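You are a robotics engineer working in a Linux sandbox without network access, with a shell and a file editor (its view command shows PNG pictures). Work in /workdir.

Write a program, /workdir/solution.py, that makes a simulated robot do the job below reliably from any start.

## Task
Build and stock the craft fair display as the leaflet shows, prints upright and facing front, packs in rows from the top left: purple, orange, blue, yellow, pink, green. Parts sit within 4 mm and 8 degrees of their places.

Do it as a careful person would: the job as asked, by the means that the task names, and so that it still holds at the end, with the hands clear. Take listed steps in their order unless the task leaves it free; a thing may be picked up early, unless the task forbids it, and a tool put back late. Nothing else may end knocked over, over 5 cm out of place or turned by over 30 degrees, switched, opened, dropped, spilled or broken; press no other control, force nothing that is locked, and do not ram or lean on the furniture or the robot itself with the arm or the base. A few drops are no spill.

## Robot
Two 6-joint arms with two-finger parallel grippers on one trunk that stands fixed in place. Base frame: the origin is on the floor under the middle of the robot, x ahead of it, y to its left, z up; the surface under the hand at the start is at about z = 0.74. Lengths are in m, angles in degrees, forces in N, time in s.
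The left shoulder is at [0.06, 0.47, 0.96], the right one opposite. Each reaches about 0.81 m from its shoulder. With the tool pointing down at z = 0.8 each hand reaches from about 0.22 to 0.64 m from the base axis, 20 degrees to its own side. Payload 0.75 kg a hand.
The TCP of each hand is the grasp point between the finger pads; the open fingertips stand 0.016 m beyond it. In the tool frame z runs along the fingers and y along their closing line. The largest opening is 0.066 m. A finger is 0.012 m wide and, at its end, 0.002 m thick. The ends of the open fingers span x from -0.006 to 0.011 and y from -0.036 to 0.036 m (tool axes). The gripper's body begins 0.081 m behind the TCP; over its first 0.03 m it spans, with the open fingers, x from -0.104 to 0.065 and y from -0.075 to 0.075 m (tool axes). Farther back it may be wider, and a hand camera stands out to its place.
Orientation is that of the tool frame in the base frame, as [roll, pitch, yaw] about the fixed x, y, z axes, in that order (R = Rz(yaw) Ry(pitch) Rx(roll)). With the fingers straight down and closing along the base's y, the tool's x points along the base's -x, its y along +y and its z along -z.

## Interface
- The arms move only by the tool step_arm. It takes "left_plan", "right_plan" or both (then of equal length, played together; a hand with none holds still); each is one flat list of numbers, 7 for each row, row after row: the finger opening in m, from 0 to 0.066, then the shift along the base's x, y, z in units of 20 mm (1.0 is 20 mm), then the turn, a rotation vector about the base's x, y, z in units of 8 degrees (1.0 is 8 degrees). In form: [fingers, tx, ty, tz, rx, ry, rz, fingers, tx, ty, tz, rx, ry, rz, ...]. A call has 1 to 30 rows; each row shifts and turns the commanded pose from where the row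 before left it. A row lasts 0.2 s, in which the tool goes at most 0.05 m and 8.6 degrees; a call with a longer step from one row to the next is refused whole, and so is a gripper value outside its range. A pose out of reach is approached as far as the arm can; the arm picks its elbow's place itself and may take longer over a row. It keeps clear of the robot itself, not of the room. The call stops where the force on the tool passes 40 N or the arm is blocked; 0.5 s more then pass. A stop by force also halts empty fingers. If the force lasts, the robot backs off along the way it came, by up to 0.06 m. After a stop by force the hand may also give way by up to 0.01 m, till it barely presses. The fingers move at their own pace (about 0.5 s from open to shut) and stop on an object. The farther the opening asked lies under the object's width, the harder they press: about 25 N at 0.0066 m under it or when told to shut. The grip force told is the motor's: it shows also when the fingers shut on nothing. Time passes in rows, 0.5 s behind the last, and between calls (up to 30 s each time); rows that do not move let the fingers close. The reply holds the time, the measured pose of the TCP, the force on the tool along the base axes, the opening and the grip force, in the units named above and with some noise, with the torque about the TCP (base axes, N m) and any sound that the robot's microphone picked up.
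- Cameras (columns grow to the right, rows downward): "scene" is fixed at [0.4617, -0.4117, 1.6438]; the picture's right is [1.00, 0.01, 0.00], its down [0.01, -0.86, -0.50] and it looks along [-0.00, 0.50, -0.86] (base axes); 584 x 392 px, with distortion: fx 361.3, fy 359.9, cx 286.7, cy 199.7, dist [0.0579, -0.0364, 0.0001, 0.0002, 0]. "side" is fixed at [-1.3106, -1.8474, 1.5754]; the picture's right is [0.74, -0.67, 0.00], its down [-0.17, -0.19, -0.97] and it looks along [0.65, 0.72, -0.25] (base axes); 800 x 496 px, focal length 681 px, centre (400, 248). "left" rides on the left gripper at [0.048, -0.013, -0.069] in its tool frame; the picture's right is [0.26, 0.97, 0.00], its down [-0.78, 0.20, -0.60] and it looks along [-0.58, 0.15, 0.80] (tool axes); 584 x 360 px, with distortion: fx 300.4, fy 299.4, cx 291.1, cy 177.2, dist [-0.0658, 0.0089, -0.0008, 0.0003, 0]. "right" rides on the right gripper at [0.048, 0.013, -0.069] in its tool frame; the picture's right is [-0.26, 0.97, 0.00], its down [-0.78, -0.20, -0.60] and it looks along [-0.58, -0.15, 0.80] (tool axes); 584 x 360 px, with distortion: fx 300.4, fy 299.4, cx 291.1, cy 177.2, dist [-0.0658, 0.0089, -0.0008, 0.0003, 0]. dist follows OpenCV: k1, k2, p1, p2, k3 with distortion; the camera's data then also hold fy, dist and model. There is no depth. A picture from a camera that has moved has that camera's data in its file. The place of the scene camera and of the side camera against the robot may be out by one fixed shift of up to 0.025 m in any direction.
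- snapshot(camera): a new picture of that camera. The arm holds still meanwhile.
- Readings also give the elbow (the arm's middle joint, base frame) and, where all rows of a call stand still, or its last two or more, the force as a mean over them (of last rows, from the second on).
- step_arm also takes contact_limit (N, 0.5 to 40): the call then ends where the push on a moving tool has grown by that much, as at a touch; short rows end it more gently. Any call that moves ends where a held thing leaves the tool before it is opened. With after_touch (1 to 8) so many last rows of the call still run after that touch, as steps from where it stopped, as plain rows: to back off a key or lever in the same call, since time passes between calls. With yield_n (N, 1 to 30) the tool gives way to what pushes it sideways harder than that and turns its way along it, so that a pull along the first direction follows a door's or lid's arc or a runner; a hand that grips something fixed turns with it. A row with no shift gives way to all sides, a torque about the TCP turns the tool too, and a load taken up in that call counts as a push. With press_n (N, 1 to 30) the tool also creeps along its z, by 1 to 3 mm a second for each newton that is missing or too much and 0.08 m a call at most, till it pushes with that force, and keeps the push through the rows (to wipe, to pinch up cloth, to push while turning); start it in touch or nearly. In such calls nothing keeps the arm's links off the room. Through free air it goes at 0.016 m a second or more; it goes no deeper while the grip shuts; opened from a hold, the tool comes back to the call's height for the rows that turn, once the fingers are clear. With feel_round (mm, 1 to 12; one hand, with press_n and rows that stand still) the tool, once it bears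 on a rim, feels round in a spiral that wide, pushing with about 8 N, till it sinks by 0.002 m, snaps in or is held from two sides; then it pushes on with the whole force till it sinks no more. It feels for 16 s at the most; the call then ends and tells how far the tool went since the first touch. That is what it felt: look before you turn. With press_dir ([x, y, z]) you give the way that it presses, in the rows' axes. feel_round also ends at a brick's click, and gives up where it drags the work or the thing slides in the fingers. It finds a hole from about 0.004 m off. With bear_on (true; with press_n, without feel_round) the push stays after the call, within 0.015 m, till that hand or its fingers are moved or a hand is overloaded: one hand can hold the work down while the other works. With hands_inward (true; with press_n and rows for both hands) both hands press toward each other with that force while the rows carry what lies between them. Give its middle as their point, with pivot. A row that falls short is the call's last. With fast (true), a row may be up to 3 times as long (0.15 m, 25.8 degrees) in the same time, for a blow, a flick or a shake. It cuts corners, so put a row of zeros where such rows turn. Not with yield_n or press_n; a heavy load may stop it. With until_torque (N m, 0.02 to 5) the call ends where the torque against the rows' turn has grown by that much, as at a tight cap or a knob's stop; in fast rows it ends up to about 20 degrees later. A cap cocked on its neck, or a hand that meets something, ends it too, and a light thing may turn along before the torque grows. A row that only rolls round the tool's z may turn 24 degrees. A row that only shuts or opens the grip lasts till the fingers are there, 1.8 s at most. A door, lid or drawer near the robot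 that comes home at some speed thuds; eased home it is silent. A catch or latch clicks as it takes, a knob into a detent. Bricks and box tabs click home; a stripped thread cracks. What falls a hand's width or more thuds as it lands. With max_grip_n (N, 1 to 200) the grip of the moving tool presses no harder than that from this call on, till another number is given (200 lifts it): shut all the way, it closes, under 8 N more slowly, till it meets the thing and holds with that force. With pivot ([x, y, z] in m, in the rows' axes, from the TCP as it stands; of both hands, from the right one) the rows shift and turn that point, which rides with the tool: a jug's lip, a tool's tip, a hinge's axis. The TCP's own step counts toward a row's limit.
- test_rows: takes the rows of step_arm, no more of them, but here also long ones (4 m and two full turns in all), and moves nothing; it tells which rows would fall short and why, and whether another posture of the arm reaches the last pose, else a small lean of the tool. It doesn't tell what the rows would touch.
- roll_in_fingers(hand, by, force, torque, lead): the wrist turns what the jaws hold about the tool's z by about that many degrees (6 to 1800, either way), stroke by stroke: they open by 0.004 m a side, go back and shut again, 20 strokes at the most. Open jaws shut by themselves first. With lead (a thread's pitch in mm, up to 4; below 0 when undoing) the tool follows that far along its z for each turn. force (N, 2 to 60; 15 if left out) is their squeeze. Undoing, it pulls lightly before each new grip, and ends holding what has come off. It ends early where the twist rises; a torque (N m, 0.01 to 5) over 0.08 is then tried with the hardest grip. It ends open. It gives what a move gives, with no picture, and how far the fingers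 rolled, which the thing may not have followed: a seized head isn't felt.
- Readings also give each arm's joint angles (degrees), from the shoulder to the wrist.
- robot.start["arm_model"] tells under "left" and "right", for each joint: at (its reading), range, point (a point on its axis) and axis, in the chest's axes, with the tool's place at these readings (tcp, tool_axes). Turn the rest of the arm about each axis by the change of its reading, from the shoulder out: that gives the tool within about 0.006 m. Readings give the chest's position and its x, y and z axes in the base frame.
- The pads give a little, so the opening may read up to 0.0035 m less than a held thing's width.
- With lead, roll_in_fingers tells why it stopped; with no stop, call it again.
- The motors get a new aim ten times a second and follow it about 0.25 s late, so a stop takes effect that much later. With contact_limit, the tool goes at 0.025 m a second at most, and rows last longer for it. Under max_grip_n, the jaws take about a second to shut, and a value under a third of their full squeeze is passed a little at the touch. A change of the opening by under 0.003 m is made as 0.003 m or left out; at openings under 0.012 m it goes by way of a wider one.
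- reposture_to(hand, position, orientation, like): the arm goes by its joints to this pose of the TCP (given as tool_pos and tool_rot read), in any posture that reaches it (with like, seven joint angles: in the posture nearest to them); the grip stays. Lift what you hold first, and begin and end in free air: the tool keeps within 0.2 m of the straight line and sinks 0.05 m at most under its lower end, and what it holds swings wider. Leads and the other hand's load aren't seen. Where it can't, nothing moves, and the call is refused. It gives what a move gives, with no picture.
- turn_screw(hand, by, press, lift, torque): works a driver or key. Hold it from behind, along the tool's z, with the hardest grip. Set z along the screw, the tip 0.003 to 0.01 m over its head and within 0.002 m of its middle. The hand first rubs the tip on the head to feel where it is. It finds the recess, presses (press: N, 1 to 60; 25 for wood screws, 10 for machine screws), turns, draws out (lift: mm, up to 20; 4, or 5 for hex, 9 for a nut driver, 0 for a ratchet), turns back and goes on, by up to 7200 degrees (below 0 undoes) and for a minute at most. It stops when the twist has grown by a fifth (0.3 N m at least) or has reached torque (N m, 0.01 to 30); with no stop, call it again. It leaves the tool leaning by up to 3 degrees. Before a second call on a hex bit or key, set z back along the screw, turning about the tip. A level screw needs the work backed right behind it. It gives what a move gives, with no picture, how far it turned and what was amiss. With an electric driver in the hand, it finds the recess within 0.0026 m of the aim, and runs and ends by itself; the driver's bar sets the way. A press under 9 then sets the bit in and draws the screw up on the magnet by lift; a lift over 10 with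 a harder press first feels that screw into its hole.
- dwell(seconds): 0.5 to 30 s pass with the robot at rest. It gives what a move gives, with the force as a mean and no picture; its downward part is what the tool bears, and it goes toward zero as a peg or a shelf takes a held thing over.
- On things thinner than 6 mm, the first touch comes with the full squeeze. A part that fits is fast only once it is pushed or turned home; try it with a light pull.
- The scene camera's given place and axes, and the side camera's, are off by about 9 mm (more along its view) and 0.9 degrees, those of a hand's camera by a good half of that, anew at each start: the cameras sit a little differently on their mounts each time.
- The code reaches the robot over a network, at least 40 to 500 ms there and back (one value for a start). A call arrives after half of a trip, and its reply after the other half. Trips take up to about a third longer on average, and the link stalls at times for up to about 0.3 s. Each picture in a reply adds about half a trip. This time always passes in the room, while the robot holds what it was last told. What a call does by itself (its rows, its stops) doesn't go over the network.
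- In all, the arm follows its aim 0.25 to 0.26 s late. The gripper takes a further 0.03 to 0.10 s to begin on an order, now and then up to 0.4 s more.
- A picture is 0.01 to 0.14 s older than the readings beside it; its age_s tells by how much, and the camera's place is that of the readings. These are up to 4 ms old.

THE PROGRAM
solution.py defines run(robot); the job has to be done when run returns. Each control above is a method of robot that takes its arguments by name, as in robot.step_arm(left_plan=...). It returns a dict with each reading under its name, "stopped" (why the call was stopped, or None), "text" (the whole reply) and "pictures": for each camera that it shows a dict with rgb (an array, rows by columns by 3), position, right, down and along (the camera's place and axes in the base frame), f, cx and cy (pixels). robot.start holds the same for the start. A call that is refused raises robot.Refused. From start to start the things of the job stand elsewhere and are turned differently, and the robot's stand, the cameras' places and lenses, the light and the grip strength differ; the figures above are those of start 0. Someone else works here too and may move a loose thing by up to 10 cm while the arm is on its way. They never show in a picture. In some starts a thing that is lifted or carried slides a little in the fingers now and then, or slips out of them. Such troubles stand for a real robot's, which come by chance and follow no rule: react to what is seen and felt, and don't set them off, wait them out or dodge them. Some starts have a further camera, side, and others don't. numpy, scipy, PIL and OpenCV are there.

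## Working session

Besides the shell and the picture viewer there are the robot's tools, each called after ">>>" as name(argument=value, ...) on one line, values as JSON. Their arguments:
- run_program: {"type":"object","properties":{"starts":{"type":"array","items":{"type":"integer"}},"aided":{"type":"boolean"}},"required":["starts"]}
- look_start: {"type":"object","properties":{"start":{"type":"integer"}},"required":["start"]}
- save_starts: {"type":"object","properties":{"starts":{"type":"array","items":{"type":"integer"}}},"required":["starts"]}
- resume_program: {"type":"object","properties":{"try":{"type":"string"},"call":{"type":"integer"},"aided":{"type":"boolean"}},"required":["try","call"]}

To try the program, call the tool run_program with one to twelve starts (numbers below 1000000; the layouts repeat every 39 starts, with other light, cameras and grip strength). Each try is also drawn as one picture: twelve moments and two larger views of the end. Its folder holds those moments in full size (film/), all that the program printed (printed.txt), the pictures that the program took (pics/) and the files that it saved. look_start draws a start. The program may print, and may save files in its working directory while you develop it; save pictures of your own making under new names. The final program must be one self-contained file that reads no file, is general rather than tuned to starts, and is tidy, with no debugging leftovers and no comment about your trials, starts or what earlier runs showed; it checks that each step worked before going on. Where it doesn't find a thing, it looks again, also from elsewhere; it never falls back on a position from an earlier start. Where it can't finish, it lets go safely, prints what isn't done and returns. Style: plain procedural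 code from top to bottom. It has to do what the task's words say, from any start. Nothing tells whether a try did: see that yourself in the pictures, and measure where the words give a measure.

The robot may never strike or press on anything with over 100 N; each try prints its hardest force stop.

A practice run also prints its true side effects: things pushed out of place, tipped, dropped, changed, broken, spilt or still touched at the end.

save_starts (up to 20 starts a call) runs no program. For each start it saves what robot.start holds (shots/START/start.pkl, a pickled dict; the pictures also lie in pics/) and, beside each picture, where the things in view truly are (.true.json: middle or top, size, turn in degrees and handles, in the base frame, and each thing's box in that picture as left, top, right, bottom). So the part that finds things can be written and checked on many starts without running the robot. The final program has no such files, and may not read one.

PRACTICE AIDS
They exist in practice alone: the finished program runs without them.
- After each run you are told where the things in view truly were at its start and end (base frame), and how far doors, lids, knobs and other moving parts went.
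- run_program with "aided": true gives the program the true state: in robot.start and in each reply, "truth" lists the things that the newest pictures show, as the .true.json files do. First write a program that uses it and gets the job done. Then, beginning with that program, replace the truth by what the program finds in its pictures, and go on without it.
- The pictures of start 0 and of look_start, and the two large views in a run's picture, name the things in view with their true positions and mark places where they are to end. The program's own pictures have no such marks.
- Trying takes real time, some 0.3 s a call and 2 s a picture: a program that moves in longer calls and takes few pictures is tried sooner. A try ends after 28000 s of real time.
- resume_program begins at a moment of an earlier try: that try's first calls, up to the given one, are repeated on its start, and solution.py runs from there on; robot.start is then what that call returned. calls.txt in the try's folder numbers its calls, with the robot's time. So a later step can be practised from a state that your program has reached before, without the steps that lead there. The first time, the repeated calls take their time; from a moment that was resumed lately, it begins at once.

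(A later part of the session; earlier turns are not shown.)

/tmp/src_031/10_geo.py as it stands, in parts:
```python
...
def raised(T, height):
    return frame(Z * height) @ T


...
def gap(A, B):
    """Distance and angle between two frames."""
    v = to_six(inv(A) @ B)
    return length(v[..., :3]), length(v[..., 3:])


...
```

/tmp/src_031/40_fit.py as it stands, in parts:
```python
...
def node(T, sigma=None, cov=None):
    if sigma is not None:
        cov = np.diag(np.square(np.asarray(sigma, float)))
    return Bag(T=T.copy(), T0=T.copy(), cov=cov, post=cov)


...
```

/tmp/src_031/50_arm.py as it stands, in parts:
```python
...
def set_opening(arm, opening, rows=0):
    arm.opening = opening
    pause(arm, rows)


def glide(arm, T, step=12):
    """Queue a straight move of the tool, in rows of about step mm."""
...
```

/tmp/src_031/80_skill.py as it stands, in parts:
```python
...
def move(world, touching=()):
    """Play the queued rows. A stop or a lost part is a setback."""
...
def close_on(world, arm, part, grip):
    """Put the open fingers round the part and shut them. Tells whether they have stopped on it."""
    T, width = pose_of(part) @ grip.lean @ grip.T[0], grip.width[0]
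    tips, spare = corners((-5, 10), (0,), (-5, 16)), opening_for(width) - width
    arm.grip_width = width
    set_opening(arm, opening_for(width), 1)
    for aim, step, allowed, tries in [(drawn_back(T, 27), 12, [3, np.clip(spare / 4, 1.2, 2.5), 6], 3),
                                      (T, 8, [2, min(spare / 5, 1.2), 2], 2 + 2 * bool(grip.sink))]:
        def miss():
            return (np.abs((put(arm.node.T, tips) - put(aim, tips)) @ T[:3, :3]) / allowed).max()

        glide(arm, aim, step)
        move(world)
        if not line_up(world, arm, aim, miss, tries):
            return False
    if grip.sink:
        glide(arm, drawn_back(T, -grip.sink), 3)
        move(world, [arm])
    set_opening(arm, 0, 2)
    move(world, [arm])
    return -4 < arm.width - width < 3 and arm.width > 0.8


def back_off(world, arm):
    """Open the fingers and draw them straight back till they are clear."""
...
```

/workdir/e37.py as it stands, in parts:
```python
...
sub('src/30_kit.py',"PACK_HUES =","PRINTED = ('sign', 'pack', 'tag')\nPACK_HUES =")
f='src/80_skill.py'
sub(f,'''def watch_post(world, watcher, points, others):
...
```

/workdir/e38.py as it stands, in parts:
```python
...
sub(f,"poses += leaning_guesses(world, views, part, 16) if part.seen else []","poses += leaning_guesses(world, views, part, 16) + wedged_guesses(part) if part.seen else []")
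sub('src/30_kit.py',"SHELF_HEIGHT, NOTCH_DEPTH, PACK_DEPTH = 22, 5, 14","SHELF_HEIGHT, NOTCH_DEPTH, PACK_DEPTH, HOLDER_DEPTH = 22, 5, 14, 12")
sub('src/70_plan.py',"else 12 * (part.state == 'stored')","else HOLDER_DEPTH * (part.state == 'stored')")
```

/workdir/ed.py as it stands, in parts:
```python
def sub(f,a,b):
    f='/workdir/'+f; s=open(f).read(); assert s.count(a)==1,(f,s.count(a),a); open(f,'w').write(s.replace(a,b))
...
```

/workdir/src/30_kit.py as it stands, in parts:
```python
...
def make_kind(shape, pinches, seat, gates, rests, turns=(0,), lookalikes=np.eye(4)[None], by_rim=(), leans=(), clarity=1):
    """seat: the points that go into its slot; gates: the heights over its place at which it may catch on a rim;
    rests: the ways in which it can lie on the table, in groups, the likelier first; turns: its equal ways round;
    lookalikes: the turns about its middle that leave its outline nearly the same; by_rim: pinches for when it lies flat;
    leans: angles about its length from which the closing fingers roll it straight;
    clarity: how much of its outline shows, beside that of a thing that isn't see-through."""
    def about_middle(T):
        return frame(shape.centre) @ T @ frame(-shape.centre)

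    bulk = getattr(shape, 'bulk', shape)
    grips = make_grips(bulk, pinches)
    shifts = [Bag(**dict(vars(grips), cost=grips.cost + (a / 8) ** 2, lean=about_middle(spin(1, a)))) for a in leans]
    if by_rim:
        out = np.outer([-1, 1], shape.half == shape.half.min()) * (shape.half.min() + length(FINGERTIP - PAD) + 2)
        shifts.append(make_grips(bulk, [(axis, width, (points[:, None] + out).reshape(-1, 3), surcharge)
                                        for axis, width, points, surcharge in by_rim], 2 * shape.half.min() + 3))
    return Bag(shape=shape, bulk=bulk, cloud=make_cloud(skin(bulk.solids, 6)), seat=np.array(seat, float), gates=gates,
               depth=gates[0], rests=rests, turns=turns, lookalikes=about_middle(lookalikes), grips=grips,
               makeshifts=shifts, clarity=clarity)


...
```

>>> run_program(starts=[137,100,102,104,106,108])

```text
start 137: the program ran to its end; ended at 483 s after 230 calls; force stops 0; side effects: none; picture: runs/032_start137/film.png
truly, at the start (base frame, m): stepped side middle [0.511, -0.149, 0.831], turned -90.0 degrees; stepped side middle [0.511, -0.197, 0.831], turned -90.0 degrees; slotted shelf middle [0.344, 0.334, 0.759], turned -112.0 degrees; slotted shelf middle [0.435, 0.368, 0.759], turned -90.0 degrees; slotted shelf middle [0.49, 0.366, 0.759], turned -92.0 degrees; navy sign middle [0.58, 0.366, 0.782], turned -90.0 degrees; pink sticker pack middle [0.57, -0.259, 0.781], turned -90.0 degrees; green sticker pack middle [0.38, -0.337, 0.781], turned -90.0 degrees; blue sticker pack middle [0.57, -0.337, 0.781], turned -90.0 degrees; yellow sticker pack middle [0.475, -0.259, 0.781], turned -90.0 degrees; purple sticker pack middle [0.38, -0.259, 0.781], turned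 -90.0 degrees; orange sticker pack middle [0.475, -0.337, 0.781], turned -90.0 degrees; price tag middle [0.365, 0.186, 0.78], turned -90.0 degrees; purple tester spray middle [0.628, -0.157, 0.799], turned 44.0 degrees; display board middle [0.465, 0.056, 0.752], turned -90.0 degrees; display base middle [0.495, 0.056, 0.755], turned -90.0 degrees
truly, at the end (base frame, m): stepped side middle [0.496, 0.14, 0.832], turned -90.0 degrees; stepped side middle [0.496, -0.029, 0.831], turned -90.0 degrees; slotted shelf middle [0.447, 0.055, 0.78], turned -90.0 degrees; slotted shelf middle [0.485, 0.055, 0.804], turned -90.0 degrees; slotted shelf middle [0.524, 0.055, 0.828], turned 90.0 degrees; navy sign middle [0.58, 0.366, 0.782], turned -90.0 degrees; pink sticker pack middle [0.57, -0.259, 0.781], turned -90.0 degrees; green sticker pack middle [0.38, -0.337, 0.781], turned -90.0 degrees; blue sticker pack middle [0.57, -0.337, 0.781], turned -90.0 degrees; yellow sticker pack middle [0.475, -0.259, 0.781], turned -90.0 degrees; purple sticker pack middle [0.38, -0.259, 0.781], turned -90.0 degrees; orange sticker pack middle [0.475, -0.337, 0.781], turned -90.0 degrees; price tag middle [0.365, 0.186, 0.78], turned -90.0 degrees; purple tester spray middle [0.628, -0.157, 0.799], turned 44.0 degrees; display base middle [0.495, 0.056, 0.755], turned -90.0 degrees; display board middle [0.465, 0.056, 0.752], turned -90.0 degrees
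bottom shelf: the grip on the shelf 3 has missed
bottom shelf: something has been moved
middle shelf: the grip on the shelf 1 has missed
middle shelf: the grip on the shelf 1 has missed
top shelf: the grip on the shelf 2 has missed
top shelf: the grip on the shelf 2 has missed
enough
sim 483 s, real 843 s, cpu 161 s, from 10:47:49, calls 230, done 5

start 100: the program ran to its end; ended at 304 s after 151 calls; force stops 0; side effects: none; picture: runs/032_start100/film.png
truly, at the start (base frame, m): stepped side middle [0.511, -0.149, 0.831], turned -90.0 degrees; stepped side middle [0.511, -0.197, 0.831], turned -90.0 degrees; slotted shelf middle [0.358, 0.418, 0.759], turned 77.0 degrees; slotted shelf middle [0.435, 0.368, 0.759], turned -90.0 degrees; slotted shelf middle [0.49, 0.366, 0.759], turned -92.0 degrees; navy sign middle [0.58, 0.366, 0.782], turned -90.0 degrees; pink sticker pack middle [0.57, -0.259, 0.781], turned -90.0 degrees; green sticker pack middle [0.38, -0.337, 0.781], turned -90.0 degrees; blue sticker pack middle [0.57, -0.337, 0.781], turned -90.0 degrees; yellow sticker pack middle [0.475, -0.259, 0.781], turned -90.0 degrees; purple sticker pack middle [0.38, -0.259, 0.781], turned -90.0 degrees; orange sticker pack middle [0.475, -0.337, 0.781], turned -90.0 degrees; price tag middle [0.365, 0.186, 0.78], turned -90.0 degrees; purple tester spray middle [0.314, -0.25, 0.799], turned 75.0 degrees; display base middle [0.495, 0.056, 0.755], turned -90.0 degrees; display board middle [0.465, 0.056, 0.752], turned -90.0 degrees
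truly, at the end (base frame, m): stepped side middle [0.496, 0.141, 0.831], turned -90.0 degrees; stepped side middle [0.496, -0.029, 0.831], turned -90.0 degrees; slotted shelf middle [0.448, 0.055, 0.78], turned 90.0 degrees; slotted shelf middle [0.486, 0.055, 0.804], turned -90.0 degrees; slotted shelf middle [0.524, 0.055, 0.828], turned 90.0 degrees; navy sign middle [0.58, 0.366, 0.782], turned -90.0 degrees; pink sticker pack middle [0.57, -0.259, 0.781], turned -90.0 degrees; green sticker pack middle [0.38, -0.337, 0.781], turned -90.0 degrees; blue sticker pack middle [0.57, -0.337, 0.781], turned -90.0 degrees; yellow sticker pack middle [0.475, -0.259, 0.781], turned -90.0 degrees; purple sticker pack middle [0.38, -0.259, 0.781], turned -90.0 degrees; orange sticker pack middle [0.475, -0.337, 0.781], turned -90.0 degrees; price tag middle [0.365, 0.186, 0.78], turned -90.0 degrees; purple tester spray middle [0.314, -0.25, 0.799], turned 75.0 degrees; display base middle [0.495, 0.056, 0.755], turned -90.0 degrees; display board middle [0.465, 0.056, 0.752], turned -90.0 degrees
top shelf: the grip on the shelf 1 has missed
enough
sim 304 s, real 573 s, cpu 89 s, from 10:47:46, calls 151, done 5

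start 102: the program ran to its end; ended at 385 s after 182 calls; force stops 0; side effects: none; picture: runs/032_start102/film.png
truly, at the start (base frame, m): stepped side middle [0.511, -0.149, 0.831], turned -90.0 degrees; stepped side middle [0.511, -0.197, 0.831], turned -90.0 degrees; slotted shelf middle [0.33, 0.367, 0.759], turned 106.0 degrees; slotted shelf middle [0.622, 0.442, 0.759], turned 88.0 degrees; slotted shelf middle [0.528, 0.354, 0.759], turned -102.0 degrees; navy sign middle [0.58, 0.366, 0.782], turned -90.0 degrees; pink sticker pack middle [0.57, -0.259, 0.781], turned -90.0 degrees; green sticker pack middle [0.38, -0.337, 0.781], turned -90.0 degrees; blue sticker pack middle [0.57, -0.337, 0.781], turned -90.0 degrees; yellow sticker pack middle [0.475, -0.259, 0.781], turned -90.0 degrees; purple sticker pack middle [0.38, -0.259, 0.781], turned -90.0 degrees; orange sticker pack middle [0.475, -0.337, 0.781], turned -90.0 degrees; price tag middle [0.365, 0.186, 0.78], turned -90.0 degrees; purple tester spray middle [0.318, -0.12, 0.799], turned 71.0 degrees; display board middle [0.465, 0.056, 0.752], turned -90.0 degrees; display base middle [0.495, 0.056, 0.755], turned -90.0 degrees
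truly, at the end (base frame, m): stepped side middle [0.496, -0.029, 0.831], turned -90.0 degrees; stepped side middle [0.496, 0.141, 0.831], turned -90.0 degrees; slotted shelf middle [0.486, 0.055, 0.804], turned 90.0 degrees; slotted shelf middle [0.523, 0.056, 0.828], turned 90.0 degrees; slotted shelf middle [0.448, 0.055, 0.78], turned -90.0 degrees; navy sign middle [0.58, 0.366, 0.782], turned -90.0 degrees; pink sticker pack middle [0.57, -0.259, 0.781], turned -90.0 degrees; green sticker pack middle [0.38, -0.337, 0.781], turned -90.0 degrees; blue sticker pack middle [0.57, -0.337, 0.781], turned -90.0 degrees; yellow sticker pack middle [0.475, -0.259, 0.781], turned -90.0 degrees; purple sticker pack middle [0.38, -0.259, 0.781], turned -90.0 degrees; orange sticker pack middle [0.475, -0.337, 0.781], turned -90.0 degrees; price tag middle [0.365, 0.186, 0.78], turned -90.0 degrees; purple tester spray middle [0.318, -0.12, 0.799], turned 71.0 degrees; display base middle [0.495, 0.056, 0.755], turned -90.0 degrees; display board middle [0.465, 0.056, 0.752], turned -90.0 degrees
middle shelf: the grip on the shelf 2 has missed
middle shelf: the grip on the shelf 2 has missed
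enough
sim 384 s, real 661 s, cpu 103 s, from 10:47:49, calls 182, done 5

start 104: the program ran to its end; ended at 422 s after 202 calls; force stops 0; side effects: none; picture: runs/032_start104/film.png
truly, at the start (base frame, m): stepped side middle [0.561, -0.149, 0.831], turned -90.0 degrees; stepped side middle [0.561, -0.197, 0.831], turned -90.0 degrees; slotted shelf middle [0.405, 0.421, 0.759], turned 111.0 degrees; slotted shelf middle [0.485, 0.368, 0.759], turned -90.0 degrees; slotted shelf middle [0.522, 0.438, 0.759], turned 89.0 degrees; navy sign middle [0.63, 0.366, 0.782], turned -90.0 degrees; pink sticker pack middle [0.62, -0.259, 0.781], turned -90.0 degrees; green sticker pack middle [0.43, -0.337, 0.781], turned -90.0 degrees; blue sticker pack middle [0.62, -0.337, 0.781], turned -90.0 degrees; yellow sticker pack middle [0.525, -0.259, 0.781], turned -90.0 degrees; purple sticker pack middle [0.43, -0.259, 0.781], turned -90.0 degrees; orange sticker pack middle [0.525, -0.337, 0.781], turned -90.0 degrees; price tag middle [0.415, 0.186, 0.78], turned -90.0 degrees; purple tester spray middle [0.366, -0.274, 0.799], turned 97.0 degrees; display board middle [0.515, 0.056, 0.752], turned -90.0 degrees; display base middle [0.545, 0.056, 0.755], turned -90.0 degrees
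truly, at the end (base frame, m): stepped side middle [0.546, -0.03, 0.831], turned -90.0 degrees; stepped side middle [0.546, 0.14, 0.831], turned -90.0 degrees; slotted shelf middle [0.497, 0.055, 0.78], turned 90.0 degrees; slotted shelf middle [0.573, 0.055, 0.828], turned -90.0 degrees; slotted shelf middle [0.536, 0.055, 0.804], turned 90.0 degrees; navy sign middle [0.63, 0.366, 0.782], turned -90.0 degrees; pink sticker pack middle [0.62, -0.259, 0.781], turned -90.0 degrees; green sticker pack middle [0.43, -0.337, 0.781], turned -90.0 degrees; blue sticker pack middle [0.62, -0.337, 0.781], turned -90.0 degrees; yellow sticker pack middle [0.525, -0.259, 0.781], turned -90.0 degrees; purple sticker pack middle [0.43, -0.259, 0.781], turned -90.0 degrees; orange sticker pack middle [0.525, -0.337, 0.781], turned -90.0 degrees; price tag middle [0.415, 0.186, 0.78], turned -90.0 degrees; purple tester spray middle [0.366, -0.274, 0.799], turned 97.0 degrees; display board middle [0.515, 0.056, 0.752], turned -90.0 degrees; display base middle [0.545, 0.056, 0.755], turned -90.0 degrees
bottom shelf: the grip on the shelf 3 has missed
middle shelf: the grip on the shelf 1 has missed
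middle shelf: the grip on the shelf 1 has missed
enough
sim 422 s, real 717 s, cpu 111 s, from 10:47:48, calls 202, done 5

start 106: the program ran to its end; ended at 386 s after 187 calls; force stops 0; side effects: none; picture: runs/032_start106/film.png
truly, at the start (base frame, m): stepped side middle [0.461, -0.099, 0.831], turned -90.0 degrees; stepped side middle [0.461, -0.147, 0.831], turned -90.0 degrees; slotted shelf middle [0.341, 0.367, 0.759], turned 91.0 degrees; slotted shelf middle [0.385, 0.418, 0.759], turned -90.0 degrees; slotted shelf middle [0.44, 0.416, 0.759], turned -92.0 degrees; navy sign middle [0.53, 0.416, 0.782], turned -90.0 degrees; pink sticker pack middle [0.52, -0.209, 0.781], turned -90.0 degrees; green sticker pack middle [0.33, -0.287, 0.781], turned -90.0 degrees; blue sticker pack middle [0.52, -0.287, 0.781], turned -90.0 degrees; yellow sticker pack middle [0.425, -0.209, 0.781], turned -90.0 degrees; purple sticker pack middle [0.33, -0.209, 0.781], turned -90.0 degrees; orange sticker pack middle [0.425, -0.287, 0.781], turned -90.0 degrees; price tag middle [0.315, 0.236, 0.78], turned -90.0 degrees; purple tester spray middle [0.3, -0.016, 0.799], turned -19.0 degrees; display base middle [0.445, 0.106, 0.755], turned -90.0 degrees; display board middle [0.415, 0.106, 0.752], turned -90.0 degrees
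truly, at the end (base frame, m): stepped side middle [0.446, 0.191, 0.831], turned -90.0 degrees; stepped side middle [0.446, 0.021, 0.831], turned -90.0 degrees; slotted shelf middle [0.398, 0.105, 0.78], turned 90.0 degrees; slotted shelf middle [0.436, 0.106, 0.804], turned -90.0 degrees; slotted shelf middle [0.474, 0.105, 0.828], turned 90.0 degrees; navy sign middle [0.53, 0.416, 0.782], turned -90.0 degrees; pink sticker pack middle [0.52, -0.209, 0.781], turned -90.0 degrees; green sticker pack middle [0.33, -0.287, 0.781], turned -90.0 degrees; blue sticker pack middle [0.52, -0.287, 0.781], turned -90.0 degrees; yellow sticker pack middle [0.425, -0.209, 0.781], turned -90.0 degrees; purple sticker pack middle [0.33, -0.209, 0.781], turned -90.0 degrees; orange sticker pack middle [0.425, -0.287, 0.781], turned -90.0 degrees; price tag middle [0.315, 0.236, 0.78], turned -90.0 degrees; purple tester spray middle [0.3, -0.016, 0.799], turned -19.0 degrees; display base middle [0.445, 0.106, 0.755], turned -90.0 degrees; display board middle [0.415, 0.106, 0.752], turned -90.0 degrees
bottom shelf: the grip on the shelf 3 has missed
middle shelf: the grip on the shelf 2 has missed
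middle shelf: the grip on the shelf 2 has missed
enough
sim 385 s, real 651 s, cpu 118 s, from 10:48:14, calls 187, done 5

start 108: the program ran to its end; ended at 294 s after 143 calls; force stops 0; side effects: none; picture: runs/032_start108/film.png
truly, at the start (base frame, m): stepped side middle [0.511, -0.149, 0.831], turned -90.0 degrees; stepped side middle [0.511, -0.197, 0.831], turned -90.0 degrees; slotted shelf middle [0.493, 0.35, 0.759], turned -98.0 degrees; slotted shelf middle [0.435, 0.368, 0.759], turned -90.0 degrees; slotted shelf middle [0.326, 0.2, 0.759], turned 89.0 degrees; navy sign middle [0.58, 0.366, 0.782], turned -90.0 degrees; pink sticker pack middle [0.57, -0.259, 0.781], turned -90.0 degrees; green sticker pack middle [0.38, -0.337, 0.781], turned -90.0 degrees; blue sticker pack middle [0.57, -0.337, 0.781], turned -90.0 degrees; yellow sticker pack middle [0.475, -0.259, 0.781], turned -90.0 degrees; purple sticker pack middle [0.38, -0.259, 0.781], turned -90.0 degrees; orange sticker pack middle [0.475, -0.337, 0.781], turned -90.0 degrees; price tag middle [0.365, 0.186, 0.78], turned -90.0 degrees; purple tester spray middle [0.327, -0.068, 0.799], turned 20.0 degrees; display board middle [0.465, 0.056, 0.752], turned -90.0 degrees; display base middle [0.495, 0.056, 0.755], turned -90.0 degrees
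truly, at the end (base frame, m): stepped side middle [0.496, 0.141, 0.831], turned -90.0 degrees; stepped side middle [0.496, -0.029, 0.831], turned -90.0 degrees; slotted shelf middle [0.524, 0.055, 0.828], turned 90.0 degrees; slotted shelf middle [0.448, 0.055, 0.78], turned -90.0 degrees; slotted shelf middle [0.486, 0.056, 0.804], turned -90.0 degrees; navy sign middle [0.58, 0.366, 0.782], turned -90.0 degrees; pink sticker pack middle [0.57, -0.259, 0.781], turned -90.0 degrees; green sticker pack middle [0.38, -0.337, 0.781], turned -90.0 degrees; blue sticker pack middle [0.57, -0.337, 0.781], turned -90.0 degrees; yellow sticker pack middle [0.475, -0.259, 0.781], turned -90.0 degrees; purple sticker pack middle [0.38, -0.259, 0.781], turned -90.0 degrees; orange sticker pack middle [0.475, -0.337, 0.781], turned -90.0 degrees; price tag middle [0.365, 0.186, 0.78], turned -90.0 degrees; purple tester spray middle [0.327, -0.068, 0.799], turned 20.0 degrees; display board middle [0.465, 0.056, 0.752], turned -90.0 degrees; display base middle [0.495, 0.056, 0.755], turned -90.0 degrees
enough
sim 293 s, real 537 s, cpu 86 s, from 10:48:15, calls 143, done 5
```

```bash
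cd /workdir && for s in 137 100 102 104 106 108; do echo == $s; grep -A7 "PICK_UP shelf" runs/032_start$s/log.txt | grep "PICK_UP\|play" | grep -v "w 66\|w 65" | cut -c1-170 | awk '/PICK_UP/{print} ' ; grep -B2 "SETBACK in pick_up the grip" runs/032_start$s/log.txt | grep play | cut -c1-170; done
```

```text
== 137
 143.8 PICK_UP shelf 3 left cost 30.4 lean-28 sink0 w20 p[  0 -12  19] a[ 0. -0. -1.] c[ 0.  1. -0.] real 319
 172.8 PICK_UP shelf 1 left cost 28.9 lean28 sink0 w20 p[ 0 12 19] a[ 0. -0. -1.] c[ 0. -1.  0.] real 367
 234.8 PICK_UP shelf 3 left cost 5.6 lean0 sink0 w20 p[  0 -13  15] a[ 0.    0.26 -0.97] c[0.   0.97 0.26] real 486
 296.1 PICK_UP shelf 1 left cost 28.7 lean28 sink0 w20 p[ 0 12 19] a[ 0. -0. -1.] c[ 0. -1.  0.] real 561
 322.5 PICK_UP shelf 1 left cost 29.3 lean28 sink0 w20 p[ 0 12 19] a[ 0. -0. -1.] c[ 0. -1.  0.] real 596
 349.4 PICK_UP shelf 1 left cost 7.0 lean0 sink0 w20 p[ 0 12 15] a[ 0.   -0.26 -0.97] c[ 0.    0.97 -0.26] real 632
 386.0 PICK_UP shelf 2 left cost 41.3 lean28 sink0 w20 p[ 0 12 19] a[ 0.   -0.26 -0.97] c[ 0.   -0.97  0.26] real 686
 413.8 PICK_UP shelf 2 left cost 32.1 lean28 sink0 w20 p[ 0 12 19] a[ 0.   -0.26 -0.97] c[ 0.   -0.97  0.26] real 723
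 442.6 PICK_UP shelf 2 left cost 16.1 lean16 sink0 w20 p[ 0 12 19] a[ 0.   -0.26 -0.97] c[ 0.   -0.97  0.26] real 765
 158.5     play n79 l 4 at [-137.1  290.7   25.9] miss [0.6 0.4 0.3] dq [-0.01  0.09 -0.2  -0.16  0.24  0.11] w 31.8 F [ 0.5 -0.7  2.3]
 159.8     play n80 l 2 at [-137.6  291.    26. ] miss [-0.5  0.3  0.1] dq [-0.01 -0.03  0.07 -0.    0.06 -0.01] w 23.7 F [ 3.1 -2.5  8.6]
 308.8     play n140 l 4 at [-51.6 328.3  26.1] miss [0.3 0.1 0.3] dq [-0.01 -0.12  0.1  -0.02 -0.18  0.01] w 32.1 F [ 2.2 -0.2  2. ]
 310.2     play n141 l 2 at [-51.7 328.2  26.4] miss [-0.2 -0.1  0.3] dq [ 0.01  0.   -0.04  0.02  0.14  0.01] w 23.4 F [-0.3  1.2  7.7]
 335.2     play n153 l 4 at [-49.9 326.6  25.3] miss [ 0.7 -1.5 -0.5] dq [ 0.11  0.33 -0.46  0.18  0.31  0.17] w 32.1 F [ 1.5 -0.2  2. ]
 336.6     play n154 l 2 at [-50.4 326.6  25.7] miss [-0.5 -0.   0.4] dq [-0.03 -0.07  0.07  0.09  0.08 -0.1 ] w 23.7 F [ 4.4 -0.2  8.9]
 397.6     play n186 l 4 at [ 42.8 301.9  25.1] miss [-0.2 -1.   0.5] dq [ 0.17 -0.02 -0.1   0.24  0.23 -0.11] w 32.1 F [-4.8  0.8  2.9]
 399.0     play n187 l 2 at [ 45.2 301.7  26.4] miss [ 2.4 -0.1  1.3] dq [-0.09 -0.02 -0.09 -0.9  -0.3   0.43] w 23.1 F [-3.3  0.8  6.3]
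 429.4     play n200 l 1 at [ 44.  301.6  24.4] miss [-0.3 -1.2 -0.4] dq [-0.02  0.02 -0.17  1.12 -0.1  -1.12] w 32.1 F [-0.3 -0.4  2. ]
 430.8     play n201 l 2 at [ 44.4 301.9  24.7] miss [0.4 0.2 0.3] dq [-0.01 -0.02  0.03 -0.38 -0.04 -0.03] w 24.0 F [-1.7  0.1  7.1]
== 100
 148.4 PICK_UP shelf 3 left cost 30.7 lean-28 sink0 w20 p[  0 -12  19] a[ 0. -0. -1.] c[ 0.  1. -0.] real 321
 187.4 PICK_UP shelf 2 left cost 32.6 lean28 sink0 w20 p[ 0 38 19] a[ 0. -0. -1.] c[ 0. -1.  0.] real 390
 225.8 PICK_UP shelf 1 left cost 39.9 lean28 sink0 w20 p[ 0 12 19] a[ 0.   -0.26 -0.97] c[ 0.   -0.97  0.26] real 456
 256.3 PICK_UP shelf 1 left cost 27.5 lean28 sink0 w20 p[ 0 12 19] a[ 0.   -0.26 -0.97] c[ 0.   -0.97  0.26] real 500
 242.2     play n120 l 4 at [-13.  292.4  23.5] miss [ 0.4  0.6 -1.1] dq [-0.15  0.17 -0.06 -0.06 -0.19 -0.23] w 31.9 F [-5.1  1.1  1.3]
 243.7     play n121 l 2 at [-11.2 292.1  24.9] miss [ 1.8 -0.3  1.4] dq [ 0.07 -0.01 -0.1  -0.96  0.12  0.53] w 23.5 F [-7.9  2.6 10. ]
== 102
 153.0 PICK_UP shelf 1 left cost 26.7 lean28 sink0 w20 p[  0 -13  19] a[ 0.    0.26 -0.97] c[0.   0.97 0.26] real 311
 190.1 PICK_UP shelf 2 left cost 28.5 lean-28 sink0 w20 p[  0 -12  19] a[ 0. -0. -1.] c[ 0.  1. -0.] real 381
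 219.0 PICK_UP shelf 2 left cost 29.7 lean28 sink0 w20 p[ 0 12 19] a[ 0. -0. -1.] c[ 0. -1.  0.] real 427
 254.0 PICK_UP shelf 2 left cost 8.2 lean0 sink0 w20 p[ 0 12 15] a[ 0.   -0.26 -0.97] c[ 0.    0.97 -0.26] real 480
 295.9 PICK_UP shelf 3 left cost 42.0 lean-28 sink0 w20 p[ 0 62 19] a[ 0.   -0.26 -0.97] c[ 0.    0.97 -0.26] real 542
 205.6     play n96 l 4 at [-168.5  293.8   26.7] miss [-0.1  0.3  0.5] dq [ 0.12 -0.08  0.15 -0.52  0.22  0.61] w 32.0 F [-3.2  1.8  3. ]
 207.1     play n97 l 2 at [-166.5  293.9   26.9] miss [2.  0.  0.2] dq [-0.38  0.05 -0.35  0.52 -0.17 -0.94] w 23.2 F [-4.4  2.7  8.7]
 238.0     play n109 l 4 at [-160.7  327.2   25.8] miss [ 0.5 -1.1 -0.5] dq [ 0.26  0.07 -0.09 -0.08 -0.14  0.03] w 32.0 F [ 2.5 -0.6  1.9]
 239.5     play n110 l 2 at [-161.1  327.3   26.2] miss [-0.4  0.1  0.4] dq [-0.04 -0.05  0.04  0.05  0.11 -0.19] w 23.5 F [ 2.   0.2 10.2]
== 104
 153.1 PICK_UP shelf 3 left cost 30.7 lean28 sink0 w20 p[ 0 12 19] a[ 0. -0. -1.] c[ 0. -1.  0.] real 319
 184.2 PICK_UP shelf 3 left cost 28.6 lean28 sink0 w20 p[ 0 12 19] a[ 0. -0. -1.] c[ 0. -1.  0.] real 366
 226.5 PICK_UP shelf 1 left cost 32.3 lean-28 sink0 w20 p[  0 -13  19] a[ 0.    0.26 -0.97] c[0.   0.97 0.26] real 444
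 261.9 PICK_UP shelf 1 left cost 31.3 lean-28 sink0 w20 p[  0 -13  19] a[ 0.    0.26 -0.97] c[0.   0.97 0.26] real 495
 293.6 PICK_UP shelf 2 left cost 15.4 lean-16 sink0 w20 p[ 0 12 19] a[ 0.    0.5  -0.87] c[ 0.   -0.87 -0.5 ] real 538
 337.2 PICK_UP shelf 1 left cost 61.0 lean28 sink0 w20 p[ 0 12 19] a[ 0. -0. -1.] c[ 0. -1.  0.] real 598
 171.6     play n76 l 4 at [-138.2  383.5   25.6] miss [ 0.1  0.4 -0.6] dq [-0.05  0.2  -0.19 -0.03  0.17 -0.35] w 31.9 F [0.8 0.7 2. ]
 173.3     play n77 l 2 at [-139.2  383.6   25.7] miss [-1.   0.1  0.1] dq [-0.04  0.04  0.03  0.03  0.23 -0.14] w 23.6 F [ 3.   1.4 10.8]
 244.4     play n114 l 1 at [-68.4 294.9  25.7] miss [-0.1  1.3  0.3] dq [-0.04 -0.02  0.04 -0.12  0.26  0.33] w 31.9 F [-3.9  2.3  1. ]
 245.9     play n115 l 2 at [-67.5 294.8  26.1] miss [ 0.9 -0.1  0.4] dq [-0.    0.04 -0.11 -0.22  0.05 -0.21] w 23.2 F [-3.8  0.8  7. ]
 278.0     play n129 l 4 at [-69.3 294.6  24.9] miss [-0.7  0.9 -0.2] dq [ 0.   -0.01  0.19 -0.38  0.09  0.59] w 31.9 F [-3.2  1.8  2.7]
 279.5     play n130 l 2 at [-68.1 294.7  25.6] miss [1.2 0.1 0.7] dq [-0.05  0.01 -0.15 -0.14  0.06 -0.34] w 23.2 F [-6.4  2.3  7.9]
== 106
 150.7 PICK_UP shelf 3 left cost 30.0 lean-28 sink0 w20 p[  0 -12  19] a[ 0. -0. -1.] c[ 0.  1. -0.] real 298
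 185.7 PICK_UP shelf 3 left cost 28.2 lean-28 sink0 w20 p[  0 -12  19] a[ 0. -0. -1.] c[ 0.  1. -0.] real 351
 230.6 PICK_UP shelf 2 left cost 27.4 lean28 sink0 w20 p[ 0 12 19] a[ 0. -0. -1.] c[ 0.  1. -0.] real 433
 264.1 PICK_UP shelf 2 left cost 28.6 lean-28 sink0 w20 p[ 0 12 19] a[ 0.    0.26 -0.97] c[0.   0.97 0.26] real 481
 299.9 PICK_UP shelf 2 left cost 5.7 lean0 sink0 w20 p[  0 -12  15] a[ 0. -0. -1.] c[ 0.  1. -0.] real 525
 341.8 PICK_UP shelf 1 left cost 36.0 lean28 sink0 w20 p[  0 -12  19] a[ 0.   -0.26 -0.97] c[ 0.   -0.97  0.26] real 585
 168.3     play n79 l 1 at [-113.1  245.4   25.4] miss [-1.   0.4 -0.9] dq [-0.01  0.1   0.03  0.29 -0.13 -0.46] w 32.0 F [ 0.  -0.3  0.9]
 169.8     play n80 l 2 at [-112.9  245.4   25.9] miss [0.2 0.  0.5] dq [ 0.08 -0.08 -0.02  0.46  0.12 -0.22] w 23.5 F [-2.1  2.2 10.7]
 244.7     play n116 l 4 at [-52.4 319.4  25.9] miss [-0.7 -1.4 -0.2] dq [ 0.25  0.06  0.01 -0.    0.09  0.27] w 32.0 F [1.3 0.  2.5]
 246.2     play n117 l 2 at [-52.7 319.5  26.3] miss [-0.3  0.1  0.4] dq [-0.01 -0.03  0.   -0.01  0.13 -0.23] w 23.5 F [ 2.5  0.5 10.2]
 281.7     play n131 l 4 at [-68.2 319.   24.2] miss [-0.4 -0.1 -1. ] dq [ 0.04  0.2  -0.04  0.02 -0.02 -0.07] w 32.0 F [-3.7  1.4  2.5]
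 283.1     play n132 l 2 at [-66.8 319.3  24.8] miss [1.4 0.3 0.6] dq [-0.28 -0.09 -0.08 -0.41 -0.21 -0.06] w 23.5 F [-5.7  0.  10.8]
== 108
 155.8 PICK_UP shelf 2 left cost 26.3 lean28 sink0 w20 p[ 0 12 19] a[ 0. -0. -1.] c[ 0.  1. -0.] real 305
 196.1 PICK_UP shelf 3 left cost 28.2 lean-28 sink0 w20 p[  0 -12  19] a[ 0. -0. -1.] c[ 0.  1. -0.] real 378
 237.8 PICK_UP shelf 1 left cost 36.2 lean28 sink0 w20 p[ 0 12 19] a[ 0.   -0.26 -0.97] c[ 0.   -0.97  0.26] real 452
```

```bash
cd /workdir && python - <<'EOF'
exec(open('ed.py').read())
sub('src/30_kit.py',"cost=grips.cost + (a / 8) ** 2, lean=","cost=grips.cost + abs(a / 10) ** 3, lean=")
sub('src/80_skill.py',"""    set_opening(arm, 0, 2)
    move(world, [arm])
    return -4""","""    set_opening(arm, 0, 2)
    move(world, [arm])
    if arm.width > width + 1 and gap(grip.lean, np.eye(4))[1] > 1:
        glide(arm, raised(arm.node.T, 4), 2)
        move(world, [arm])
    return -4""")
sub('src/80_skill.py','''"""Put the open fingers round the part and shut them. Tells whether they have stopped on it."""''','''"""Put the open fingers round the part and shut them; leaning ones rise a little, so that it can roll straight.
    Tells whether they have stopped on it."""''')
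EOF
sed -n '/^def glide/,/^def play/p' src/50_arm.py; sed -n '/^def play/,/^def [a-z]*(/p' src/50_arm.py | head -70
sed -i 's/0, 45))/0, 60))/' /tmp/force.txt; python build.py dev "$(cat /tmp/force.txt)"
```

```text
def glide(arm, T, step=12):
    """Queue a straight move of the tool, in rows of about step mm."""
    start = tool_at(arm, arm.plan[-1])
    move = to_six(inv(start) @ T)
    n = int(max(length(move[:3]) / step, length(move[3:]) / 4)) + 1
    path = joints_for(arm, start @ from_six(np.outer(np.arange(1, n + 1) / n, move)))
    add_rows(arm, np.clip(path, LOW - [4, 4, 5, 5, 8, 5], HIGH + [4, 3, 5, 5, 4, 5]))


def forget_push(arm):
    """Drop what the bias has taken up while the tool was held back by something."""
    arm.bias = np.median(arm.biases[-7:], 0)


def play(world, touching=()):
def play(world, touching=()):
    """Run the queued rows. The arms in touching may bear on something. Gives the reason of a stop, or None."""
    moving = [arm for arm in world.arms if arm.rows]
    count, stopped = max([len(arm.rows) + 1 for arm in moving], default=0), None
    for arm in moving:
        pause(arm, count - len(arm.rows))
    for first in range(0, count, 30):
        reply = world.robot.step_arm(**{arm.name + '_plan': [float(v) for row in arm.rows[first:first + 30] for v in row]
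                                        for arm in moving})
        for arm in world.arms:
            arm.reading, arm.width = read_tool(reply, arm.name), reply[arm.name + '_width'] * 1000
            take_pose(arm, arm.reading)
        stopped = reply['stopped'] or ('out of reach' if 'out of reach' in reply['text'] else None)
        if stopped:
            break
    for arm in world.arms:
        free = arm.rows and all(arm is not other for other in touching)
        if (arm.rows and stopped) or (free and not arm.aim_known):
            forget_push(arm)
            arm.heading = arm.heading * (not stopped)
            arm.aim, arm.aim_known = aim_for(arm, arm.q), not stopped
        elif free:
            miss = gap(arm.node.T, tool_at(arm, arm.plan[-1]))[0]
            arm.bias = np.clip(arm.bias + min(0.7, 8 / (miss + 1)) * (arm.plan[-1] - arm.q), -6, 6)
            if miss < 3:
                arm.biases.append(arm.bias)
        arm.plan, arm.rows = [arm.q], []
    return stopped


2606 lines
```

>>> run_program(starts=[137,102,104,106])

```text
start 137: the program ran to its end; ended at 407 s after 196 calls; force stops 1, the hardest at 40 N; side effects: none; picture: runs/033_start137/film.png
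truly, at the start (base frame, m): stepped side middle [0.511, -0.149, 0.831], turned -90.0 degrees; stepped side middle [0.511, -0.197, 0.831], turned -90.0 degrees; slotted shelf middle [0.344, 0.334, 0.759], turned -112.0 degrees; slotted shelf middle [0.435, 0.368, 0.759], turned -90.0 degrees; slotted shelf middle [0.49, 0.366, 0.759], turned -92.0 degrees; navy sign middle [0.58, 0.366, 0.782], turned -90.0 degrees; pink sticker pack middle [0.57, -0.259, 0.781], turned -90.0 degrees; green sticker pack middle [0.38, -0.337, 0.781], turned -90.0 degrees; blue sticker pack middle [0.57, -0.337, 0.781], turned -90.0 degrees; yellow sticker pack middle [0.475, -0.259, 0.781], turned -90.0 degrees; purple sticker pack middle [0.38, -0.259, 0.781], turned -90.0 degrees; orange sticker pack middle [0.475, -0.337, 0.781], turned -90.0 degrees; price tag middle [0.365, 0.186, 0.78], turned -90.0 degrees; purple tester spray middle [0.628, -0.157, 0.799], turned 44.0 degrees; display board middle [0.465, 0.056, 0.752], turned -90.0 degrees; display base middle [0.495, 0.056, 0.755], turned -90.0 degrees
truly, at the end (base frame, m): stepped side middle [0.495, 0.141, 0.831], turned -90.0 degrees; stepped side middle [0.496, -0.029, 0.831], turned -90.0 degrees; slotted shelf middle [0.447, 0.056, 0.78], turned -90.0 degrees; slotted shelf middle [0.486, 0.056, 0.804], turned 90.0 degrees; slotted shelf middle [0.524, 0.056, 0.828], turned -90.0 degrees; navy sign middle [0.58, 0.366, 0.782], turned -90.0 degrees; pink sticker pack middle [0.57, -0.259, 0.781], turned -90.0 degrees; green sticker pack middle [0.38, -0.337, 0.781], turned -90.0 degrees; blue sticker pack middle [0.57, -0.337, 0.781], turned -90.0 degrees; yellow sticker pack middle [0.475, -0.259, 0.781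], turned -90.0 degrees; purple sticker pack middle [0.38, -0.259, 0.781], turned -90.0 degrees; orange sticker pack middle [0.475, -0.337, 0.781], turned -90.0 degrees; price tag middle [0.365, 0.186, 0.78], turned -90.0 degrees; purple tester spray middle [0.628, -0.157, 0.799], turned 44.0 degrees; display base middle [0.495, 0.056, 0.755], turned -90.0 degrees; display board middle [0.465, 0.056, 0.752], turned -90.0 degrees
top shelf: the shelf 2 is not seen where it was
top shelf: stopped: stopped in row 5 (left hand): the force on the tool passed its limit at 40 N (the readings are from after the stop); the commanded pose is now the measured one
enough
sim 407 s, real 819 s, cpu 134 s, from 11:03:56, calls 196, done 5

start 102: the program ran to its end; ended at 330 s after 160 calls; force stops 0; side effects: none; picture: runs/033_start102/film.png
truly, at the start (base frame, m): stepped side middle [0.511, -0.149, 0.831], turned -90.0 degrees; stepped side middle [0.511, -0.197, 0.831], turned -90.0 degrees; slotted shelf middle [0.33, 0.367, 0.759], turned 106.0 degrees; slotted shelf middle [0.622, 0.442, 0.759], turned 88.0 degrees; slotted shelf middle [0.528, 0.354, 0.759], turned -102.0 degrees; navy sign middle [0.58, 0.366, 0.782], turned -90.0 degrees; pink sticker pack middle [0.57, -0.259, 0.781], turned -90.0 degrees; green sticker pack middle [0.38, -0.337, 0.781], turned -90.0 degrees; blue sticker pack middle [0.57, -0.337, 0.781], turned -90.0 degrees; yellow sticker pack middle [0.475, -0.259, 0.781], turned -90.0 degrees; purple sticker pack middle [0.38, -0.259, 0.781], turned -90.0 degrees; orange sticker pack middle [0.475, -0.337, 0.781], turned -90.0 degrees; price tag middle [0.365, 0.186, 0.78], turned -90.0 degrees; purple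 tester spray middle [0.318, -0.12, 0.799], turned 71.0 degrees; display board middle [0.465, 0.056, 0.752], turned -90.0 degrees; display base middle [0.495, 0.056, 0.755], turned -90.0 degrees
truly, at the end (base frame, m): stepped side middle [0.496, -0.029, 0.831], turned -90.0 degrees; stepped side middle [0.496, 0.141, 0.831], turned -90.0 degrees; slotted shelf middle [0.486, 0.056, 0.804], turned -90.0 degrees; slotted shelf middle [0.524, 0.056, 0.828], turned -90.0 degrees; slotted shelf middle [0.448, 0.056, 0.78], turned -90.0 degrees; navy sign middle [0.58, 0.366, 0.782], turned -90.0 degrees; pink sticker pack middle [0.57, -0.259, 0.781], turned -90.0 degrees; green sticker pack middle [0.38, -0.337, 0.781], turned -90.0 degrees; blue sticker pack middle [0.57, -0.337, 0.781], turned -90.0 degrees; yellow sticker pack middle [0.475, -0.259, 0.781], turned -90.0 degrees; purple sticker pack middle [0.38, -0.259, 0.781], turned -90.0 degrees; orange sticker pack middle [0.475, -0.337, 0.781], turned -90.0 degrees; price tag middle [0.365, 0.186, 0.78], turned -90.0 degrees; purple tester spray middle [0.319, -0.12, 0.799], turned 71.0 degrees; display base middle [0.495, 0.056, 0.755], turned -90.0 degrees; display board middle [0.465, 0.056, 0.752], turned -90.0 degrees
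enough
sim 330 s, real 674 s, cpu 90 s, from 11:03:56, calls 160, done 5

start 104: the program ran to its end; ended at 478 s after 212 calls; force stops 0; side effects: none; picture: runs/033_start104/film.png
truly, at the start (base frame, m): stepped side middle [0.561, -0.149, 0.831], turned -90.0 degrees; stepped side middle [0.561, -0.197, 0.831], turned -90.0 degrees; slotted shelf middle [0.405, 0.421, 0.759], turned 111.0 degrees; slotted shelf middle [0.485, 0.368, 0.759], turned -90.0 degrees; slotted shelf middle [0.522, 0.438, 0.759], turned 89.0 degrees; navy sign middle [0.63, 0.366, 0.782], turned -90.0 degrees; pink sticker pack middle [0.62, -0.259, 0.781], turned -90.0 degrees; green sticker pack middle [0.43, -0.337, 0.781], turned -90.0 degrees; blue sticker pack middle [0.62, -0.337, 0.781], turned -90.0 degrees; yellow sticker pack middle [0.525, -0.259, 0.781], turned -90.0 degrees; purple sticker pack middle [0.43, -0.259, 0.781], turned -90.0 degrees; orange sticker pack middle [0.525, -0.337, 0.781], turned -90.0 degrees; price tag middle [0.415, 0.186, 0.78], turned -90.0 degrees; purple tester spray middle [0.366, -0.274, 0.799], turned 97.0 degrees; display board middle [0.515, 0.056, 0.752], turned -90.0 degrees; display base middle [0.545, 0.056, 0.755], turned -90.0 degrees
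truly, at the end (base frame, m): stepped side middle [0.546, -0.029, 0.831], turned -90.0 degrees; stepped side middle [0.546, 0.141, 0.831], turned -90.0 degrees; slotted shelf middle [0.497, 0.056, 0.78], turned 90.0 degrees; slotted shelf middle [0.536, 0.055, 0.804], turned 90.0 degrees; slotted shelf middle [0.574, 0.056, 0.828], turned 90.0 degrees; navy sign middle [0.63, 0.366, 0.782], turned -90.0 degrees; pink sticker pack middle [0.62, -0.259, 0.781], turned -90.0 degrees; green sticker pack middle [0.43, -0.337, 0.781], turned -90.0 degrees; blue sticker pack middle [0.62, -0.337, 0.781], turned -90.0 degrees; yellow sticker pack middle [0.525, -0.259, 0.781], turned -90.0 degrees; purple sticker pack middle [0.43, -0.259, 0.781], turned -90.0 degrees; orange sticker pack middle [0.525, -0.337, 0.781], turned -90.0 degrees; price tag middle [0.415, 0.186, 0.78], turned -90.0 degrees; purple tester spray middle [0.366, -0.274, 0.799], turned 97.0 degrees; display board middle [0.515, 0.056, 0.752], turned -90.0 degrees; display base middle [0.545, 0.056, 0.755], turned -90.0 degrees
top shelf: no free way for the left arm
top shelf: no free way for the left arm
top shelf: no free way for the left arm
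enough
sim 477 s, real 935 s, cpu 136 s, from 11:03:56, calls 212, done 5

start 106: the program ran to its end; ended at 294 s after 154 calls; force stops 0; side effects: none; picture: runs/033_start106/film.png
truly, at the start (base frame, m): stepped side middle [0.461, -0.099, 0.831], turned -90.0 degrees; stepped side middle [0.461, -0.147, 0.831], turned -90.0 degrees; slotted shelf middle [0.341, 0.367, 0.759], turned 91.0 degrees; slotted shelf middle [0.385, 0.418, 0.759], turned -90.0 degrees; slotted shelf middle [0.44, 0.416, 0.759], turned -92.0 degrees; navy sign middle [0.53, 0.416, 0.782], turned -90.0 degrees; pink sticker pack middle [0.52, -0.209, 0.781], turned -90.0 degrees; green sticker pack middle [0.33, -0.287, 0.781], turned -90.0 degrees; blue sticker pack middle [0.52, -0.287, 0.781], turned -90.0 degrees; yellow sticker pack middle [0.425, -0.209, 0.781], turned -90.0 degrees; purple sticker pack middle [0.33, -0.209, 0.781], turned -90.0 degrees; orange sticker pack middle [0.425, -0.287, 0.781], turned -90.0 degrees; price tag middle [0.315, 0.236, 0.78], turned -90.0 degrees; purple tester spray middle [0.3, -0.016, 0.799], turned -19.0 degrees; display base middle [0.445, 0.106, 0.755], turned -90.0 degrees; display board middle [0.415, 0.106, 0.752], turned -90.0 degrees
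truly, at the end (base frame, m): stepped side middle [0.446, 0.191, 0.831], turned -90.0 degrees; stepped side middle [0.446, 0.021, 0.831], turned -90.0 degrees; slotted shelf middle [0.398, 0.106, 0.78], turned 90.0 degrees; slotted shelf middle [0.436, 0.105, 0.804], turned -90.0 degrees; slotted shelf middle [0.474, 0.105, 0.828], turned 90.0 degrees; navy sign middle [0.53, 0.416, 0.782], turned -90.0 degrees; pink sticker pack middle [0.52, -0.209, 0.781], turned -90.0 degrees; green sticker pack middle [0.33, -0.287, 0.781], turned -90.0 degrees; blue sticker pack middle [0.52, -0.287, 0.781], turned -90.0 degrees; yellow sticker pack middle [0.425, -0.209, 0.781], turned -90.0 degrees; purple sticker pack middle [0.33, -0.209, 0.781], turned -90.0 degrees; orange sticker pack middle [0.425, -0.287, 0.781], turned -90.0 degrees; price tag middle [0.315, 0.236, 0.78], turned -90.0 degrees; purple tester spray middle [0.3, -0.017, 0.799], turned -19.0 degrees; display base middle [0.445, 0.106, 0.755], turned -90.0 degrees; display board middle [0.415, 0.106, 0.752], turned -90.0 degrees
enough
sim 294 s, real 611 s, cpu 91 s, from 11:03:56, calls 154, done 5
```

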